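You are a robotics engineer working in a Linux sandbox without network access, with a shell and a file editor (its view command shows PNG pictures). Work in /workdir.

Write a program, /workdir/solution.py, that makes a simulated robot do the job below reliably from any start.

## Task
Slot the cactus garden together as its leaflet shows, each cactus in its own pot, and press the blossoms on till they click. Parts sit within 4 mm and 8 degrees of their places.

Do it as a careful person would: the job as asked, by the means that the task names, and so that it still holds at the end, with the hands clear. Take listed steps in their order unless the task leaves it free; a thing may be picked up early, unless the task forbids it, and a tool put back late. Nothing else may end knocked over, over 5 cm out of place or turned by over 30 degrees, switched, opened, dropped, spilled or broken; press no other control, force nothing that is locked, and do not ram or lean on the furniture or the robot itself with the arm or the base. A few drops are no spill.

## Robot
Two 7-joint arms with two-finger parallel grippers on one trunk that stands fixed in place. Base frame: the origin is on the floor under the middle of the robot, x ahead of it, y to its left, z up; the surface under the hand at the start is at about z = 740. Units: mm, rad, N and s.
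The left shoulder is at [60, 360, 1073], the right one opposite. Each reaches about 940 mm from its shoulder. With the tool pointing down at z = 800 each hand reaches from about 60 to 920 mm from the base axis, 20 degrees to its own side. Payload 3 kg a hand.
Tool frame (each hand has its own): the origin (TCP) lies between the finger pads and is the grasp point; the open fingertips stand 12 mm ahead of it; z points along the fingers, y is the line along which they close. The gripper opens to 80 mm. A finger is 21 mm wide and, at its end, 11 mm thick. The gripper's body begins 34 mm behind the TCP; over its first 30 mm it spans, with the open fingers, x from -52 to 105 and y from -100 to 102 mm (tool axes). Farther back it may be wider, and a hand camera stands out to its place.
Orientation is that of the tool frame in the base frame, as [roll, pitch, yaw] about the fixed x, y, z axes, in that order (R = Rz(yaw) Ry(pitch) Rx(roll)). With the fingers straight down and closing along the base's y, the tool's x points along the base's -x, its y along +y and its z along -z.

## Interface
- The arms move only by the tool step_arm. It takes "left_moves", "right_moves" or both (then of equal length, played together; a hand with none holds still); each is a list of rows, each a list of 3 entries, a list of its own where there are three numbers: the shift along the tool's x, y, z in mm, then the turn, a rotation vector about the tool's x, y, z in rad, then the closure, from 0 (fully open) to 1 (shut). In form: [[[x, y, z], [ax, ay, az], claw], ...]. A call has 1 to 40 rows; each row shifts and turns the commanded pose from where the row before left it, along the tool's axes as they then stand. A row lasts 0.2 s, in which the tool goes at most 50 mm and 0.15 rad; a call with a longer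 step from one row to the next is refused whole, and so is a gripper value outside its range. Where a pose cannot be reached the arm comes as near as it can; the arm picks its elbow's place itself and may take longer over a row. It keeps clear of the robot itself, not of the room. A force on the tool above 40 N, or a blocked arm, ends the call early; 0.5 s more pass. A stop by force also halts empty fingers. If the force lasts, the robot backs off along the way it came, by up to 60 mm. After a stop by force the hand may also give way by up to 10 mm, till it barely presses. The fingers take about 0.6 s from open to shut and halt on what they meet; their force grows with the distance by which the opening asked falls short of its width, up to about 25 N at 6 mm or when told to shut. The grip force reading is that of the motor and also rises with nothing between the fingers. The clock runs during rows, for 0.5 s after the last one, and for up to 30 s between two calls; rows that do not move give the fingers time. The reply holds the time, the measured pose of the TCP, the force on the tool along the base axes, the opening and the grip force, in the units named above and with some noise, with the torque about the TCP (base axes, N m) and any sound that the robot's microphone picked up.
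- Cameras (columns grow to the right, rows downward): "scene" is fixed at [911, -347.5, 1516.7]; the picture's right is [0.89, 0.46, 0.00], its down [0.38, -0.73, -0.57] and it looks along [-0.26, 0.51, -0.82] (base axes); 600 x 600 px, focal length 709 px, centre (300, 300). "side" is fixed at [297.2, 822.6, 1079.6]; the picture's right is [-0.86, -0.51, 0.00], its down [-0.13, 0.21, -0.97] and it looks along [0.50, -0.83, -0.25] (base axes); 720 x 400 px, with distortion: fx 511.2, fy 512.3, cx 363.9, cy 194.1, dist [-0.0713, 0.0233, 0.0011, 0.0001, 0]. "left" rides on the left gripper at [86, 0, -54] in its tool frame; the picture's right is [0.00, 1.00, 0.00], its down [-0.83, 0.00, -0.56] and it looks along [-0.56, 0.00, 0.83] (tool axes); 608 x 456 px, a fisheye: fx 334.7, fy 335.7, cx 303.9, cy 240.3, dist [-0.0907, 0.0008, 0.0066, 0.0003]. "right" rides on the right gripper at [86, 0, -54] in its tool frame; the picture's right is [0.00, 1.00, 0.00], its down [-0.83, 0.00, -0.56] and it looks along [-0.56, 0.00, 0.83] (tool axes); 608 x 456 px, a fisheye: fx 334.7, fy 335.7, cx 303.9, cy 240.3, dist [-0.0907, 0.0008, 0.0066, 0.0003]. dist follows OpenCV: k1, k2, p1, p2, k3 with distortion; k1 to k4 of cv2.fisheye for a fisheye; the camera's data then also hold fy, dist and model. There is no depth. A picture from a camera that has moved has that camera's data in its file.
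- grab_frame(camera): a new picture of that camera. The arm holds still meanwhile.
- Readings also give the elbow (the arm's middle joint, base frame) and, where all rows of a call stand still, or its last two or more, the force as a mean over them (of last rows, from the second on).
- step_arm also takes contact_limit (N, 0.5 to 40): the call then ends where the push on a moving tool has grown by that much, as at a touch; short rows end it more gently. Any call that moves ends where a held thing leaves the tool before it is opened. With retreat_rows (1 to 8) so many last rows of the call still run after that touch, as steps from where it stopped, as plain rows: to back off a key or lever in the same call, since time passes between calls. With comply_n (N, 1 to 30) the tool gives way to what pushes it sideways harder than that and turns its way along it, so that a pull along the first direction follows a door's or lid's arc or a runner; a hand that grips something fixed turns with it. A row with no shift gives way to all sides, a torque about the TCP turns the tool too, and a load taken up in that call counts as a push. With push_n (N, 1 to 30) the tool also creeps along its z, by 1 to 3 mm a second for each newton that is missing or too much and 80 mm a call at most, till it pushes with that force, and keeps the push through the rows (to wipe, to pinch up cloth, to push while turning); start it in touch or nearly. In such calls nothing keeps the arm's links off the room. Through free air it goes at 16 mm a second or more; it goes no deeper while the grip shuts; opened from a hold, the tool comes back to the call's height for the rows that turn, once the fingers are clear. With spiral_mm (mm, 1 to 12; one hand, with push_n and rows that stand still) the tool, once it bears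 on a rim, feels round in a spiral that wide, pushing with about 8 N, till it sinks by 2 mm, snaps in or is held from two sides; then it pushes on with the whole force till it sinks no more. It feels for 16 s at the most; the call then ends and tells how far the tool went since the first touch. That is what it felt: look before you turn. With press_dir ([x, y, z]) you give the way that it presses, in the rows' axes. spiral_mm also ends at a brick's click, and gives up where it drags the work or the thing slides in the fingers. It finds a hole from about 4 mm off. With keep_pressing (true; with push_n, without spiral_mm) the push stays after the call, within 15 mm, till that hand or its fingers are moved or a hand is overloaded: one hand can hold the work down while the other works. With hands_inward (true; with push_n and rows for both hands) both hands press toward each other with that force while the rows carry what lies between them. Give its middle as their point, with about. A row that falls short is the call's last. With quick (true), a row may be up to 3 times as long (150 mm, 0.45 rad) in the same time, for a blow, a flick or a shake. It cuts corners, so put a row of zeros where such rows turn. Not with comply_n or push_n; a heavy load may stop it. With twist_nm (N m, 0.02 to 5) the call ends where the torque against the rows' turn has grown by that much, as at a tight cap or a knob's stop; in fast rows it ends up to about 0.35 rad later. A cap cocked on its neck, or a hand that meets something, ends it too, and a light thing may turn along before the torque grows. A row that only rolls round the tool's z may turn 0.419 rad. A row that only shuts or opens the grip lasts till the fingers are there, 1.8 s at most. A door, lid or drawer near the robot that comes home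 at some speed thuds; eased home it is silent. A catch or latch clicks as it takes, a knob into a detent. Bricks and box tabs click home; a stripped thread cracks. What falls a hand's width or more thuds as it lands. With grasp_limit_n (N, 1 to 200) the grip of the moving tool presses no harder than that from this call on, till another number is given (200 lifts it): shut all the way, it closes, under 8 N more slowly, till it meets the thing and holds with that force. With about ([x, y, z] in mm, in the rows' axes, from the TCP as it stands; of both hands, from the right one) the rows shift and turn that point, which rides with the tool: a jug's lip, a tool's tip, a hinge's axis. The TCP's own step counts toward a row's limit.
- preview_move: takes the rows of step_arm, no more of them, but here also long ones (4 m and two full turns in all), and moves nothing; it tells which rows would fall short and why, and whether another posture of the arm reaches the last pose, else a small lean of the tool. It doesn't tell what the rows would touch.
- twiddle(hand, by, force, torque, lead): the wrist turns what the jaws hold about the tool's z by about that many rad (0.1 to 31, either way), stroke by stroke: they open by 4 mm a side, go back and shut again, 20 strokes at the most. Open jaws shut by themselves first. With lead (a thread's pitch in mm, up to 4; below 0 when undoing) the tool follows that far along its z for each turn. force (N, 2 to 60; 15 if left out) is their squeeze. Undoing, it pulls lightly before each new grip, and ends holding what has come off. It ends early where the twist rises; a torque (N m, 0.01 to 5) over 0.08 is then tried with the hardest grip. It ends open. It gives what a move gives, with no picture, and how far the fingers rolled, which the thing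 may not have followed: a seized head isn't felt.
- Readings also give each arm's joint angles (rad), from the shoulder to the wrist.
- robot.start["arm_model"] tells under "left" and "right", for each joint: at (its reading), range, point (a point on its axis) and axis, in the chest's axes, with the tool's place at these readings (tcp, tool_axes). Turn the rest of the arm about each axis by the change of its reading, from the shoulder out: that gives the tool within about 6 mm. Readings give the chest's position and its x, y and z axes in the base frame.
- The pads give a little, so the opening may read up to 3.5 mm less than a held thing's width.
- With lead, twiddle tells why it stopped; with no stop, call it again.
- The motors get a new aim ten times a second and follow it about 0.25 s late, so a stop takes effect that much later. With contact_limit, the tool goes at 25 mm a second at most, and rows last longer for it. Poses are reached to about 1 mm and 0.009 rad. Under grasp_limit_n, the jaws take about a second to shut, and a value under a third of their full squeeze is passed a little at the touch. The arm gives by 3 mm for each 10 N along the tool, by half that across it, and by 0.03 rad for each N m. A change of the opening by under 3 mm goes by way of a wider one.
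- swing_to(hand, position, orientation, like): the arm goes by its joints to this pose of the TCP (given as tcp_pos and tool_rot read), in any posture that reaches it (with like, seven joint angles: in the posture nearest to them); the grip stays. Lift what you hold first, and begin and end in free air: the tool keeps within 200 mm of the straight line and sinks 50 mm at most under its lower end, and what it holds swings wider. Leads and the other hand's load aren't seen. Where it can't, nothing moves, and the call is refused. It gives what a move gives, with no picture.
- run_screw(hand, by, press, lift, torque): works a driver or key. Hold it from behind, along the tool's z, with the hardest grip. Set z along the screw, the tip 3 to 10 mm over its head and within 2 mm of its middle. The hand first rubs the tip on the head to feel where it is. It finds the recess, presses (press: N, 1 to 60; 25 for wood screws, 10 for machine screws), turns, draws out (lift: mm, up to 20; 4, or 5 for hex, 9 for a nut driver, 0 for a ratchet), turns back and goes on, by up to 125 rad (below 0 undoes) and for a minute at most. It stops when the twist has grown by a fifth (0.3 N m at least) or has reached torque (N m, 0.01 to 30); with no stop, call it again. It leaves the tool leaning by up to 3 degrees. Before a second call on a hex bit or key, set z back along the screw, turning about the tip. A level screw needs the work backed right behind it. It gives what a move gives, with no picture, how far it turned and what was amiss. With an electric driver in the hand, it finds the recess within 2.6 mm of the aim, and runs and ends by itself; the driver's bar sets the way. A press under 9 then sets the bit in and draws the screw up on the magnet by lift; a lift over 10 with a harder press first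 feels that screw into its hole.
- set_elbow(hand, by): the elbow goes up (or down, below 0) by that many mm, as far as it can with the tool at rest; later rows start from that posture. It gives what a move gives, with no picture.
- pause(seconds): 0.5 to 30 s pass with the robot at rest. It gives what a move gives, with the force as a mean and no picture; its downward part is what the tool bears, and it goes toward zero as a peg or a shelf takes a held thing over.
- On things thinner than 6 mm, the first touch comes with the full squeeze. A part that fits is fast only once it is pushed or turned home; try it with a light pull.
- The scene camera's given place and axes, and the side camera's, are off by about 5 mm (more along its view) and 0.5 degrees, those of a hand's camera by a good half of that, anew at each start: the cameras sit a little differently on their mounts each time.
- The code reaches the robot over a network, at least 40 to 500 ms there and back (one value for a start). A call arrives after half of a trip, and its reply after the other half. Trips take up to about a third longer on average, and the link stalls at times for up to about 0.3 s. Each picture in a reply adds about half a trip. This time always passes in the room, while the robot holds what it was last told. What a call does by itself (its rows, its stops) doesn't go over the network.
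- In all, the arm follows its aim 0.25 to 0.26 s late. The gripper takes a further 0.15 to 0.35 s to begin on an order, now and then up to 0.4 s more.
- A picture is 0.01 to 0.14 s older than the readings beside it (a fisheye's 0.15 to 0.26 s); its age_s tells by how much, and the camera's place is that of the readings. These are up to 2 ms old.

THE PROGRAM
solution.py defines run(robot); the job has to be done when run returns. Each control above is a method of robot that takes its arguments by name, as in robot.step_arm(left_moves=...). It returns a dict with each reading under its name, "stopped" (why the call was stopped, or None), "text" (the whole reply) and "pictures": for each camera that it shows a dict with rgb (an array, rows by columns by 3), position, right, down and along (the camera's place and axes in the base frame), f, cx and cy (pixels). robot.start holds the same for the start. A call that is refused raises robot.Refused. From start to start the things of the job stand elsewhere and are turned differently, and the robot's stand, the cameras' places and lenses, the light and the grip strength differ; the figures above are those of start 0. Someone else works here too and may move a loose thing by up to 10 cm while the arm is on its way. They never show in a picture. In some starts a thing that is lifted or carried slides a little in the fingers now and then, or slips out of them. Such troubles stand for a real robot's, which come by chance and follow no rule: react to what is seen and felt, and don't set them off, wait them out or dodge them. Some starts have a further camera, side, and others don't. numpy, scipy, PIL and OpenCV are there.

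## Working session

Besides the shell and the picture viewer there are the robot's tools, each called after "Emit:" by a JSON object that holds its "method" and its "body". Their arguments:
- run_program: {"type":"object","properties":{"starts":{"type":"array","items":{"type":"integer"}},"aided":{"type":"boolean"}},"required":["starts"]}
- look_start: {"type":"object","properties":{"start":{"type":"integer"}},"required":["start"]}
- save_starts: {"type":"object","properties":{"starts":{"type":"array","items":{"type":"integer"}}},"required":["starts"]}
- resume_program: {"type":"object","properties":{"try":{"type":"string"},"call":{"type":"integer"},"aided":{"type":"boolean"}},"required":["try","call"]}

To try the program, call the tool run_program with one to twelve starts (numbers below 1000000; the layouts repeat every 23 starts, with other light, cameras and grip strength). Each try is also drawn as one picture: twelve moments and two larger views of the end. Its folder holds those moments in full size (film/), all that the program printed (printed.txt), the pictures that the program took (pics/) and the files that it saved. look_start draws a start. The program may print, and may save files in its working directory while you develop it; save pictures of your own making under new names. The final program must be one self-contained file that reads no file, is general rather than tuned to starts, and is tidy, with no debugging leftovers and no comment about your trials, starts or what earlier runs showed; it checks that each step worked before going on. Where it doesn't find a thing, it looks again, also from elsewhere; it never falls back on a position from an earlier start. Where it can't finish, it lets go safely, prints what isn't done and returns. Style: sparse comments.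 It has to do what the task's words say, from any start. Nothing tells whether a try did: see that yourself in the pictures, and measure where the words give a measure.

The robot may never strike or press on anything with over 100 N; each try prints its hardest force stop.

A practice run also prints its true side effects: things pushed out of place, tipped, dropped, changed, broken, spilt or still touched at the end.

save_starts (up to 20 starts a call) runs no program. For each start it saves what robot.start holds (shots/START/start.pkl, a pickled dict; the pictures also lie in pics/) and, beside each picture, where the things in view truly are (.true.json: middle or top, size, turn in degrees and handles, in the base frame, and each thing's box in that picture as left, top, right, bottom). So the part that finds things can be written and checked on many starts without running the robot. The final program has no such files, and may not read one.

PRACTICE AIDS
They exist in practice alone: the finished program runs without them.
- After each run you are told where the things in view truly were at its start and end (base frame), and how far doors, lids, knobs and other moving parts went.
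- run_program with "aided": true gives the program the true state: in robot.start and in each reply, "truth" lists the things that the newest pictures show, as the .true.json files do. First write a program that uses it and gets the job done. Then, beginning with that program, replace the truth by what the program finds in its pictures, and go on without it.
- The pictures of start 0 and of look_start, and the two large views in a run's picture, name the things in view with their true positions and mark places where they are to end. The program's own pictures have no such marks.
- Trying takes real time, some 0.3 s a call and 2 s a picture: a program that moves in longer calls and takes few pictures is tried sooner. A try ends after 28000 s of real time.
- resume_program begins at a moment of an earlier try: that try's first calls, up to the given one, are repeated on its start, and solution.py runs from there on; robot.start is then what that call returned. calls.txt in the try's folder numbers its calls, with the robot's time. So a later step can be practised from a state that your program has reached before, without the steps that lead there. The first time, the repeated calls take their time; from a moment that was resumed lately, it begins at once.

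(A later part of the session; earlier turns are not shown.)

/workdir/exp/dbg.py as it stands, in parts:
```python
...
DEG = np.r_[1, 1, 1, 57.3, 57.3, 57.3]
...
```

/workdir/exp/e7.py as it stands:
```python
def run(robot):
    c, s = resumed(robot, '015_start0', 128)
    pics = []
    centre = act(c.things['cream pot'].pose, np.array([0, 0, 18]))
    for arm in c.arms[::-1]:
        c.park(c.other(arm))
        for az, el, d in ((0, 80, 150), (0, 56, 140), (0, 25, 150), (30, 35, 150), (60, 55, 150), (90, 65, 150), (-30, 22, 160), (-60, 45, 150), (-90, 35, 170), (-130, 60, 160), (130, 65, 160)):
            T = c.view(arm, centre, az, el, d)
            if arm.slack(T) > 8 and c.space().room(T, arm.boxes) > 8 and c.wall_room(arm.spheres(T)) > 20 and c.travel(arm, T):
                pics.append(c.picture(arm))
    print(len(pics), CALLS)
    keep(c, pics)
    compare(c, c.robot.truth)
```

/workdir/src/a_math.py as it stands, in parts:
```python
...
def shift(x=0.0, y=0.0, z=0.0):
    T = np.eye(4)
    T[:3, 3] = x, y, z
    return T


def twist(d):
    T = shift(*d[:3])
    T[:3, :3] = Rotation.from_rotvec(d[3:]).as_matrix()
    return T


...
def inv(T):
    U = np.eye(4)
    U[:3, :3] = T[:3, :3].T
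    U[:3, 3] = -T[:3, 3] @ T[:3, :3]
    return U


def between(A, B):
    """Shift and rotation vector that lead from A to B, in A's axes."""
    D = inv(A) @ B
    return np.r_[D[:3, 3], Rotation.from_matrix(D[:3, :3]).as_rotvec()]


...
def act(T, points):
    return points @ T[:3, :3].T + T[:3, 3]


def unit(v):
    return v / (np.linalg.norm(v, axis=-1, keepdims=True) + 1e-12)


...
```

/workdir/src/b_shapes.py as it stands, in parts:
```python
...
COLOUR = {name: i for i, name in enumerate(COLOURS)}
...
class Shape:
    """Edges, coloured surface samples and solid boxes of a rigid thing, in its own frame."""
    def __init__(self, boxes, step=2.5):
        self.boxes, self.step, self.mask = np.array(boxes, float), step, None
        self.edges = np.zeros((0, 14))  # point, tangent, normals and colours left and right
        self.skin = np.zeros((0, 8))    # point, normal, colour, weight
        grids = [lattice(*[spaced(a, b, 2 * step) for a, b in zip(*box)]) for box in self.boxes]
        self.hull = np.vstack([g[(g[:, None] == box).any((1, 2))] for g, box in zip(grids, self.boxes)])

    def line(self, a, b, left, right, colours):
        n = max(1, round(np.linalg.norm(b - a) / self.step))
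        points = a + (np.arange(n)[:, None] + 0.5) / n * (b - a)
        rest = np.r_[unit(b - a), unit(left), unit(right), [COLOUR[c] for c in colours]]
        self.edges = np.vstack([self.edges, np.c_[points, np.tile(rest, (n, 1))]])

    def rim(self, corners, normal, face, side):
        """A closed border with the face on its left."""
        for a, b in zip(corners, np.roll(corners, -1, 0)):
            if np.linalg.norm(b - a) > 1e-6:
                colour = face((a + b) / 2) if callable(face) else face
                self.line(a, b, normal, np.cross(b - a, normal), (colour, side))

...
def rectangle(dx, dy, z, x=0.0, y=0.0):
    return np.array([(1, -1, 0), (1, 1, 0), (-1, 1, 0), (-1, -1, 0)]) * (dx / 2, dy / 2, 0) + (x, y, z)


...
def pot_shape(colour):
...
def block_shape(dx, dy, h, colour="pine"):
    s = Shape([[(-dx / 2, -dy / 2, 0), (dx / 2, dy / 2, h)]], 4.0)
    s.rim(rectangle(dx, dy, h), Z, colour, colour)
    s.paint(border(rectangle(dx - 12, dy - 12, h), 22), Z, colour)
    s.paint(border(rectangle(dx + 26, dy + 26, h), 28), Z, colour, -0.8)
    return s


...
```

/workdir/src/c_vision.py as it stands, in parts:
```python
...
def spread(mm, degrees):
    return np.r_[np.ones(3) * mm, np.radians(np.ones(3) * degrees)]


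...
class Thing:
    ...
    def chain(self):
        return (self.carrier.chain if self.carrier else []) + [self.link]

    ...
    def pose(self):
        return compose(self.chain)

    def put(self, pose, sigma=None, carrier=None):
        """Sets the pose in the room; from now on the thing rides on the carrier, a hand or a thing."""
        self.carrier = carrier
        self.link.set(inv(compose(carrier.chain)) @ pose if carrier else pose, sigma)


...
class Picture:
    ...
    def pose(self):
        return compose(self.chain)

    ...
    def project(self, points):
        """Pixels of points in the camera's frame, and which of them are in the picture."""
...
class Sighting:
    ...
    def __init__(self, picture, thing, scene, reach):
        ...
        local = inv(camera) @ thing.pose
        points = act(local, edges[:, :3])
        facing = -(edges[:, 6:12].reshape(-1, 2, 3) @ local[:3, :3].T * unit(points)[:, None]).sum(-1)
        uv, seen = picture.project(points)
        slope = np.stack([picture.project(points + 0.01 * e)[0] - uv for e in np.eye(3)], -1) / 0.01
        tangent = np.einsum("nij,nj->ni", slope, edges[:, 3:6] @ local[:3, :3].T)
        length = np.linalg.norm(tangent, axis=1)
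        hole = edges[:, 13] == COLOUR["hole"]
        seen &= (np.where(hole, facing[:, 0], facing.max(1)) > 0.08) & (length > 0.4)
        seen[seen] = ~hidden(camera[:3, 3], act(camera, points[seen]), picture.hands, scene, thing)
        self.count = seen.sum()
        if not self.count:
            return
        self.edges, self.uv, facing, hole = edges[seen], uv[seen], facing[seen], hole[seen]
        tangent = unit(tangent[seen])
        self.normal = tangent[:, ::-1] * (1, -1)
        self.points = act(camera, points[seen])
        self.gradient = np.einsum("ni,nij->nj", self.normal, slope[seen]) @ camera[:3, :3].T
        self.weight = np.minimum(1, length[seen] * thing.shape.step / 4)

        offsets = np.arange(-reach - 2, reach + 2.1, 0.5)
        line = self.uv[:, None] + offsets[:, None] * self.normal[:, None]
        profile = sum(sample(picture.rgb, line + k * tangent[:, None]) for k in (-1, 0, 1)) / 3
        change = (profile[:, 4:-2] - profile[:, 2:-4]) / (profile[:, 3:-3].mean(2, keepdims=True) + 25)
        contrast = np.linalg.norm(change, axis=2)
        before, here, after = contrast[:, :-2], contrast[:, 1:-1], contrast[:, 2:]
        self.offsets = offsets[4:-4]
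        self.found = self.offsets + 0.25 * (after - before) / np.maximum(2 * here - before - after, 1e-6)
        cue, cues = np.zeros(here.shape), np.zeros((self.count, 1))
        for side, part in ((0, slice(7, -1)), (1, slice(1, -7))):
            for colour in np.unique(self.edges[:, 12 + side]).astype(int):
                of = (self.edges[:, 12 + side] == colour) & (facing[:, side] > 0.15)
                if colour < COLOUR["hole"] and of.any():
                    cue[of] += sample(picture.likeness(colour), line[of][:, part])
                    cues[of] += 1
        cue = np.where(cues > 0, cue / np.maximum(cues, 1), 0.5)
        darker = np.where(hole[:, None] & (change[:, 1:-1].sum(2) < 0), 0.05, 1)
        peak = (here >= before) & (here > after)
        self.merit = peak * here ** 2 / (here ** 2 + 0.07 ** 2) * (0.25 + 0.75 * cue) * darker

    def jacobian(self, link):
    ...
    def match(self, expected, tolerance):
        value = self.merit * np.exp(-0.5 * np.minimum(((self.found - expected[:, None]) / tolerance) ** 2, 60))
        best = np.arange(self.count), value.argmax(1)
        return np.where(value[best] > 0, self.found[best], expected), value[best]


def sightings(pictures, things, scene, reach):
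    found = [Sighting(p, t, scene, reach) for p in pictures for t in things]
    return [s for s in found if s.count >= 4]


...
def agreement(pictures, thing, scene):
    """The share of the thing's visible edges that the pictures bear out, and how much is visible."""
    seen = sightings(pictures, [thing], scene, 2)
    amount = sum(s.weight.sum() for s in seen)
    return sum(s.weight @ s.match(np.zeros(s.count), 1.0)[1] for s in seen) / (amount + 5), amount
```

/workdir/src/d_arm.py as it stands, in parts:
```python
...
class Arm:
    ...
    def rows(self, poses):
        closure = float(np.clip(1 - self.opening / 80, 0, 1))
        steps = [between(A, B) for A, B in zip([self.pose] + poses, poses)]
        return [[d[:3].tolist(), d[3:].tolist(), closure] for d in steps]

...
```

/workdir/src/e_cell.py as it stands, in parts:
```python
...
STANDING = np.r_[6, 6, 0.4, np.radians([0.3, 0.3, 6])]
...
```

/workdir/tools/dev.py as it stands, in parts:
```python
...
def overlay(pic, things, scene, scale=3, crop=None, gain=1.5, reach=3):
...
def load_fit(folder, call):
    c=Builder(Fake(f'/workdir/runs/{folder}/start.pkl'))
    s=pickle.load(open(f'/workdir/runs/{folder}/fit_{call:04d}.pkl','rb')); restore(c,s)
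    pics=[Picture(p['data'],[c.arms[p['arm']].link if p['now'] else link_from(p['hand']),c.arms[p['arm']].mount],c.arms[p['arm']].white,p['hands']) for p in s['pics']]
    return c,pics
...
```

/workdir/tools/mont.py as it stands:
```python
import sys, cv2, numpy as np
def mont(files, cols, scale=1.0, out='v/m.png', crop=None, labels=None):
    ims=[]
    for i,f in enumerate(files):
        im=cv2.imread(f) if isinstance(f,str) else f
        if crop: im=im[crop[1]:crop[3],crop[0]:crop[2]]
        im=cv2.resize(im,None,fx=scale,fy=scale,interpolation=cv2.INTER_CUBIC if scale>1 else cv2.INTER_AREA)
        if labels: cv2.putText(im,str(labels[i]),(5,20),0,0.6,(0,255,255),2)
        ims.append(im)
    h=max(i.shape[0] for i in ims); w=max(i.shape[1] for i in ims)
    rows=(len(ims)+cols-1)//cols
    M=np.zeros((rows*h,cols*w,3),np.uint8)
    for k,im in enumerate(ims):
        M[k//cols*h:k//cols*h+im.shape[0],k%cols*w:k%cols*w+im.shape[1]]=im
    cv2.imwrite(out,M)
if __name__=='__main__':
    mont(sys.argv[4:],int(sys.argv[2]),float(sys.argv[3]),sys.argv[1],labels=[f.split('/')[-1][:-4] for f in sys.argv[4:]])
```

View /workdir/v/a.png

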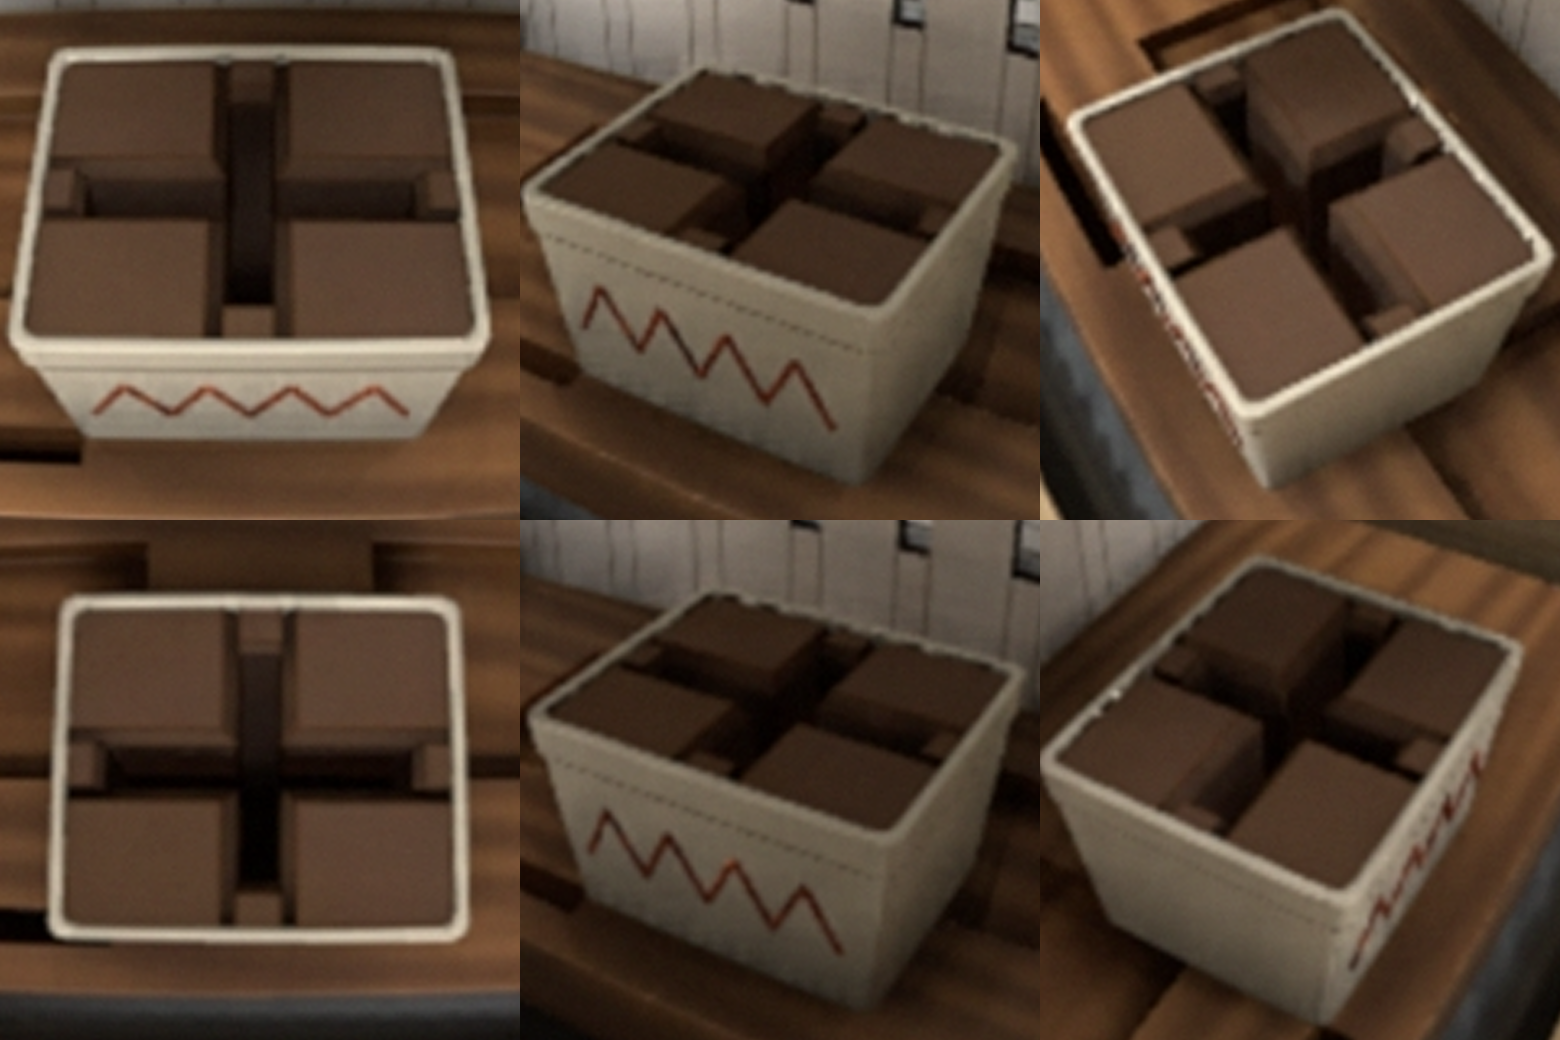

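```bash
cd /workdir; python3 - <<'E'
def sub(f,a,b,n=1):
    s=open(f).read(); assert a in s,(f,a); open(f,'w').write(s.replace(a,b) if n==0 else s.replace(a,b,n))
sub('src/b_shapes.py','''np.zeros((0, 14))  # point, tangent, normals and colours left and right''','''np.zeros((0, 15))  # point, tangent, normals and colours left and right, rounded''')
sub('src/b_shapes.py','''    def line(self, a, b, left, right, colours):''','''    def line(self, a, b, left, right, colours, rounded=False):''')
sub('src/b_shapes.py','''[COLOUR[c] for c in colours]]''','''[COLOUR[c] for c in colours], rounded]''')
sub('src/c_vision.py','''        seen &= (np.where(hole, facing[:, 0], facing.max(1)) > 0.08) & (length > 0.4)
''','''        outline = (facing.max(1) > 0) & (facing.min(1) < 0)
        seen &= np.where(edges[:, 14], outline, np.where(hole, facing[:, 0], facing.max(1)) > 0.08) & (length > 0.4)
''')
E
cat > tools/paramfit.py <<'E'
exec(open('/workdir/tools/dev.py').read())
def paramfit(sets, makers, P, sig, rounds=(4,3,2,2,2), mounts=True, verbose=True):
    """sets: list of (cell, pictures, thing names); makers: name -> f(P) giving a Shape; P: dict of params"""
    keys=list(P); P0=dict(P)
    for reach in rounds:
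        shapes={n:f(P) for n,f in makers.items()}
        D={}
        for n,f in makers.items():
            cols=[]
            for k in keys:
                e=f({**P,k:P[k]+1e-4}).edges
                cols.append((e[:,:3]-shapes[n].edges[:,:3])/1e-4 if len(e)==len(shapes[n].edges) else 0*shapes[n].edges[:,:3])
            D[n]=np.stack(cols,-1)
        links=[]; seen=[]
        for c,pics,names in sets:
            for n in names:
                if n in shapes: c.things[n].shape=shapes[n]
            th=[c.things[n] for n in names]
            links+=[t.carrier.slip if t.carrier in c.arms else t.link for t in th]+[p.chain[0] for p in pics]+[t.carrier.link for t in th if t.carrier in c.arms]+([a.mount for a in c.arms] if mounts else [])
            seen+=sightings(pics,th,c.scene,reach)
        links=list(dict.fromkeys(links)); rows=[]
        for s in seen:
            Jp=np.zeros((s.count,len(keys))); n=s.thing.name
            if n in D:
                idx={e.tobytes():i for i,e in enumerate(s.thing.shape.edges)}
                Jp=np.einsum('ni,nik->nk',s.gradient@s.thing.pose[:3,:3],D[n][[idx[e.tobytes()] for e in s.edges]])
            rows.append(np.hstack([s.jacobian(l) for l in links]+[Jp]))
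        stiff=np.r_[np.concatenate([l.sigma for l in links]),np.full(len(keys),sig)]**-2.
        prior=np.r_[np.concatenate([between(l.pose,l.mean) for l in links]),[P0[k]-P[k] for k in keys]]
        step=np.zeros(len(prior))
        for tol in np.geomspace(reach/2,max(.7,reach/4),4):
            H,b=np.diag(stiff),stiff*prior; res=[]
            for s,J in zip(seen,rows):
                f,v=s.match(J@step,tol); W=J.T*(s.weight*v); H+=W@J; b=b+W@f
            step=np.linalg.solve(H,b)
        for l,d in zip(links,step[:6*len(links)].reshape(-1,6)): l.pose=l.pose@twist(d)
        for k,d in zip(keys,step[6*len(links):]): P[k]+=d
    sd=np.sqrt(np.diag(np.linalg.inv(H)))[6*len(links):]
    if verbose: print(', '.join('%s %.2f(%.2f)'%(k,P[k],e) for k,e in zip(keys,sd)))
    return P
E
cat > /tmp/p3.py <<'E'
exec(open('/workdir/tools/paramfit.py').read())
def octagon(dx,dy,z,c):
    return np.array([(sx*(dx/2-a),sy*(dy/2-b),z) for sx,sy in ((1,-1),(1,1),(-1,1),(-1,-1)) for a,b in ((c,0),(0,c))[::-sx*sy]])
def pot(colour):
    def make(P):
        old=pot_shape(colour); s=Shape(old.boxes); s.skin=old.skin
        top,band,wall,foot=octagon(P['dx'],P['dy'],31.7,P['ct']),octagon(P['dx'],P['dy'],27,P['ct']),octagon(P['wx'],P['wy'],26,P['cw']),octagon(P['fx'],P['fy'],P['z0'],P['cw'])
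        sides=unit(np.cross(np.roll(top,-1,0)-top,Z)); walls=unit(sides-Z/12)
        for i in range(8):
            j=(i+1)%8
            if i%2:
                s.line(top[i],top[j],Z,sides[i],(colour,colour),True)
                s.line(foot[j],foot[i],-Z,walls[i],('any',colour),True)
            s.line(foot[j],wall[j],walls[i],walls[j],(colour,colour),True)
            s.line(band[j],top[j],sides[i],sides[j],(colour,colour),True)
        soil=rectangle(P['sx'],P['sy'],P['sz'])
        for a,b in zip(soil,np.roll(soil,-1,0)): s.line(a+unit(b-a),b-unit(b-a),Z,Z,('soil',colour))
        return s
    return make
def board(P):
    s,h=block_shape(P['bx'],P['by'],16,'board'),16
    holes=[rectangle(P['px'],P['py'],h,P['pu'],y*P['pv']) for y in (1,0,-1)]
    for hole in holes+[rectangle(P['sw'],P['sl'],h,P['su']),rectangle(P['sw'],P['gl'],h,P['gu'])]: s.rim(hole[::-1],Z,'board','hole')
    return s
P=dict(dx=45,dy=53,ct=1.1,wx=43.5,wy=51.5,cw=.8,fx=39,fy=48,z0=0,sx=41,sy=49,sz=32,bx=110,by=270,px=41,py=50.5,pu=0,pv=88,sw=5.8,sl=201,su=44,gl=41,gu=-44)
c,pics=load_fit('016_start0',177); th=c.things
for a in c.arms: a.mount.sigma=spread(1,.3)
th['cream pot'].put(th['base'].pose@shift(-24,-44,16),np.r_[2,2,.02,1e-3,1e-3,.05],th['base'])
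th['orange pot'].link.sigma=STANDING
mk={'cream pot':pot('cream'),'blue pot':pot('blue'),'orange pot':pot('orange'),'base':board}
th['blue pot'].put(th['base'].pose@shift(0,87,13),spread(2,2),th['base'])
for _ in range(2): paramfit([(c,pics,['base','cream pot','blue pot','orange pot','fence'])],mk,P,1.0)
for n in ('cream pot','blue pot','fence'): print(n,between(th['base'].pose,th[n].pose)*DEG, agreement(pics,th[n],c.scene))
print(th['base'].pose[:3,3],[between(a.mount.mean,a.mount.pose)*DEG for a in c.arms])
t=th['cream pot']; ims=[]
for k in (0,2,3,6,9,12):
    p=pics[k]; r=80
    uv=p.project(act(inv(p.pose)@t.pose,np.array([[0,0,16]])))[0][0]
    x,y=max(0,uv[0]-r),min(max(0,uv[1]-r),456-2*r)
    ims.append(overlay(p,[t,th['base']],c.scene,260/r,(x,y,x+2*r,y+2*r),gain=1.6)[::-1,::-1])
mont(ims,3,1,'/workdir/v/a.png')
E
export OMP_NUM_THREADS=1 OPENBLAS_NUM_THREADS=1; python3 /tmp/p3.py
```

```text
dx 47.93(0.11), dy 55.06(0.09), ct 3.97(0.21), wx 43.47(0.28), wy 51.90(0.24), cw 1.50(0.18), fx 38.25(0.15), fy 48.41(0.15), z0 0.65(0.10), sx 42.12(0.06), sy 50.14(0.06), sz 32.84(0.05), bx 109.66(0.22), by 269.25(0.16), px 40.36(0.08), py 49.96(0.08), pu 0.29(0.11), pv 87.86(0.07), sw 5.41(0.08), sl 201.01(0.99), su 41.46(0.14), gl 40.81(0.24), gu -43.65(0.12)
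dx 48.01(0.11), dy 55.12(0.09), ct 4.42(0.22), wx 43.48(0.28), wy 51.97(0.24), cw 1.54(0.18), fx 38.24(0.15), fy 48.43(0.15), z0 0.66(0.10), sx 42.13(0.06), sy 50.14(0.06), sz 32.87(0.05), bx 109.68(0.22), by 269.26(0.16), px 40.35(0.08), py 49.96(0.08), pu 0.28(0.11), pv 87.86(0.07), sw 5.39(0.08), sl 201.18(0.94), su 41.38(0.14), gl 40.81(0.24), gu -43.66(0.12)
cream pot [-23.85 -43.93  16.02   0.09   0.08  -0.36] (np.float64(0.6735349193993015), np.float64(2204.423266804046))
blue pot [ 1.28 87.61 10.86  0.11  1.21  0.43] (np.float64(0.3162003808759014), np.float64(1047.5461775737335))
fence [43.7   0.14  6.63  0.11  0.66  0.03] (np.float64(0.536206436233756), np.float64(4151.310656501348))
[704.54 135.48 739.34] [array([ 0.46,  0.14, -0.84, -0.17,  0.04,  0.01]), array([-0.7 , -0.06, -0.6 ,  0.11,  0.04,  0.  ])]
```

View /workdir/v/a.png

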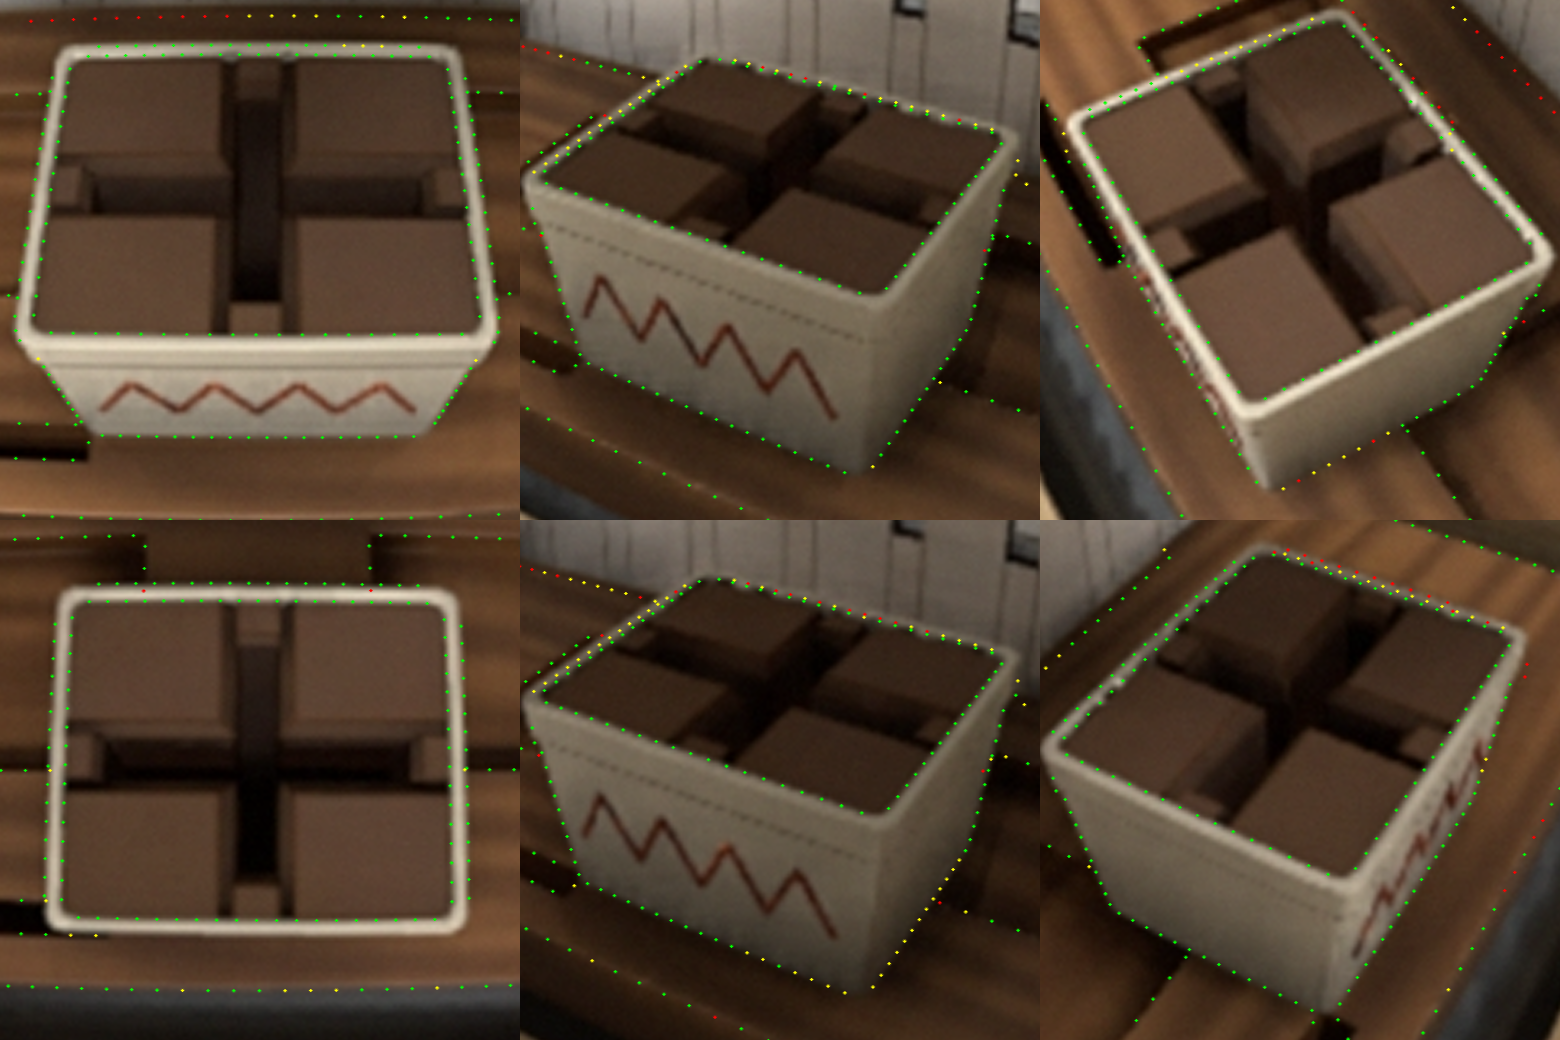

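```bash
cd /workdir; python3 - <<'E'
def sub(f,a,b,n=1):
    s=open(f).read(); assert a in s,(f,a); open(f,'w').write(s.replace(a,b) if n==0 else s.replace(a,b,n))
sub('src/c_vision.py','''        change = (profile[:, 4:-2] - profile[:, 2:-4]) / (profile[:, 3:-3].mean(2, keepdims=True) + 25)
        contrast = np.linalg.norm(change, axis=2)
        before, here, after = contrast[:, :-2], contrast[:, 1:-1], contrast[:, 2:]
''','''        change = profile[:, 4:-2] - profile[:, 2:-4]
        strength = np.linalg.norm(change, axis=2)
        before, here, after = strength[:, :-2], strength[:, 1:-1], strength[:, 2:]
        contrast = here / (profile[:, 4:-4].mean(2) + 25)
''')
sub('src/c_vision.py','''peak * here ** 2 / (here ** 2 + 0.07 ** 2)''','''peak * contrast ** 2 / (contrast ** 2 + 0.07 ** 2)''')
E
sed -i "s/top,band,wall,foot=octagon(P\['dx'\],P\['dy'\],31.7,P\['ct'\]),octagon(P\['dx'\],P\['dy'\],27,P\['ct'\])/top,band,wall,foot=octagon(P['tx'],P['ty'],P['tz'],1.5),octagon(P['dx'],P['dy'],27,P['ct'])/; s/s.line(band\[j\],top\[j\]/s.line(band[j],band[j]+4*Z/; s/P=dict(dx=45/P=dict(tx=45.5,ty=53.5,tz=32,dx=45/" /tmp/p3.py; python3 /tmp/p3.py
```

```text
tx 46.09(0.12), ty 53.97(0.10), tz 33.24(0.08), dx 44.78(0.38), dy 52.83(0.31), ct 1.03(0.39), wx 43.21(0.28), wy 51.64(0.24), cw 1.39(0.18), fx 38.05(0.15), fy 48.21(0.15), z0 0.78(0.10), sx 42.50(0.06), sy 50.50(0.06), sz 33.01(0.05), bx 109.75(0.22), by 269.51(0.16), px 40.63(0.07), py 50.34(0.08), pu 0.15(0.11), pv 87.97(0.07), sw 5.85(0.08), sl 200.96(0.96), su 41.41(0.14), gl 41.19(0.24), gu -43.80(0.11)
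tx 46.10(0.12), ty 53.97(0.10), tz 33.25(0.08), dx 44.70(0.38), dy 52.79(0.31), ct 0.94(0.39), wx 43.19(0.28), wy 51.66(0.24), cw 1.40(0.18), fx 38.04(0.15), fy 48.22(0.15), z0 0.78(0.10), sx 42.50(0.06), sy 50.50(0.06), sz 33.02(0.05), bx 109.79(0.22), by 269.51(0.16), px 40.62(0.07), py 50.34(0.08), pu 0.13(0.11), pv 87.97(0.07), sw 5.84(0.08), sl 200.92(0.96), su 41.31(0.14), gl 41.20(0.24), gu -43.82(0.11)
cream pot [-24.02 -43.99  16.     0.04   0.08  -0.34] (np.float64(0.7296044309835998), np.float64(2252.942343591859))
blue pot [ 0.72 87.49 10.66 -0.05  1.92  0.45] (np.float64(0.3193437799607348), np.float64(1072.560321402731))
fence [43.92  0.06  6.43  0.06  0.4   0.03] (np.float64(0.6037987657477527), np.float64(4142.245536366419))
[704.75 135.55 739.31] [array([ 0.45,  0.14, -0.92, -0.16,  0.05,  0.04]), array([-0.71, -0.04, -0.72,  0.12,  0.04,  0.02])]
```

```bash
cd /workdir; python3 - <<'E'
s=open('/tmp/p3.py').read()
s=s.replace("s,h=block_shape(P['bx'],P['by'],16,'board'),16","s,h=block_shape(P['bx'],P['by'],P['ho'],'board'),P['hh']").replace("P['z0']","0").replace("z0=0,","ho=16,hh=16,").replace(",rectangle(P['sw'],P['sl'],h,P['su'])","").replace("[rectangle(P['sw'],P['sl'],h,P['su']),","[")
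s=s.replace("th['orange pot'].link.sigma=STANDING","th['orange pot'].link.sigma=STANDING; th['fence'].put(th['base'].pose@shift(44,0,6),np.r_[.3,.5,.02,1e-3,.03,.002],th['base'])")
s=s[:s.index("t=th['cream pot']")]+'''
t=th['blue pot']; ims=[]
for p in pics:
    r=50
    uv,ok=p.project(act(inv(p.pose)@t.pose,np.array([[0,0,16]]))); uv=uv[0]
    if not ok[0] or agreement([p],t,c.scene)[1]<70: continue
    x,y=max(0,uv[0]-r),min(max(0,uv[1]-r),456-2*r)
    ims.append(overlay(p,[t,th['base']],c.scene,220/r,(x,y,x+2*r,y+2*r),gain=1.6)[::-1,::-1])
mont(ims[:6],3,1,'/workdir/v/a.png')
'''
open('/tmp/p3.py','w').write(s)
E
python3 /tmp/p3.py
```

```text
tx 46.11(0.12), ty 53.96(0.10), tz 32.65(0.09), dx 44.88(0.37), dy 52.86(0.31), ct 0.94(0.38), wx 43.27(0.28), wy 51.70(0.24), cw 1.26(0.17), fx 37.76(0.13), fy 48.09(0.14), ho 15.26(0.09), hh 15.48(0.07), sx 42.53(0.06), sy 50.49(0.06), sz 32.41(0.07), bx 109.94(0.21), by 269.73(0.16), px 40.67(0.07), py 50.34(0.08), pu 0.01(0.11), pv 87.96(0.07), sw 5.84(0.08), sl 201.00(1.00), su 44.00(1.00), gl 41.14(0.24), gu -43.99(0.12)
tx 46.13(0.12), ty 53.97(0.10), tz 32.65(0.09), dx 44.87(0.37), dy 52.81(0.31), ct 0.91(0.38), wx 43.26(0.28), wy 51.73(0.24), cw 1.27(0.17), fx 37.72(0.13), fy 48.10(0.14), ho 15.26(0.09), hh 15.48(0.07), sx 42.53(0.06), sy 50.50(0.06), sz 32.42(0.07), bx 109.93(0.21), by 269.73(0.16), px 40.66(0.07), py 50.34(0.08), pu 0.01(0.11), pv 87.96(0.07), sw 5.84(0.08), sl 201.00(1.00), su 44.00(1.00), gl 41.15(0.24), gu -43.99(0.12)
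cream pot [-24.18 -43.99  16.01   0.04   0.06  -0.34] (np.float64(0.7307852885414876), np.float64(2252.969332197459))
blue pot [ 0.66 87.51 10.72  0.01  1.82  0.43] (np.float64(0.31972135254985484), np.float64(1075.047524184563))
fence [43.82  0.04  6.    0.04  0.29  0.02] (np.float64(0.6044917394277614), np.float64(4152.752699599625))
[704.85 135.52 739.49] [array([ 0.45, -0.05, -0.68, -0.15,  0.04,  0.04]), array([-0.73, -0.23, -0.51,  0.14,  0.04,  0.02])]
```

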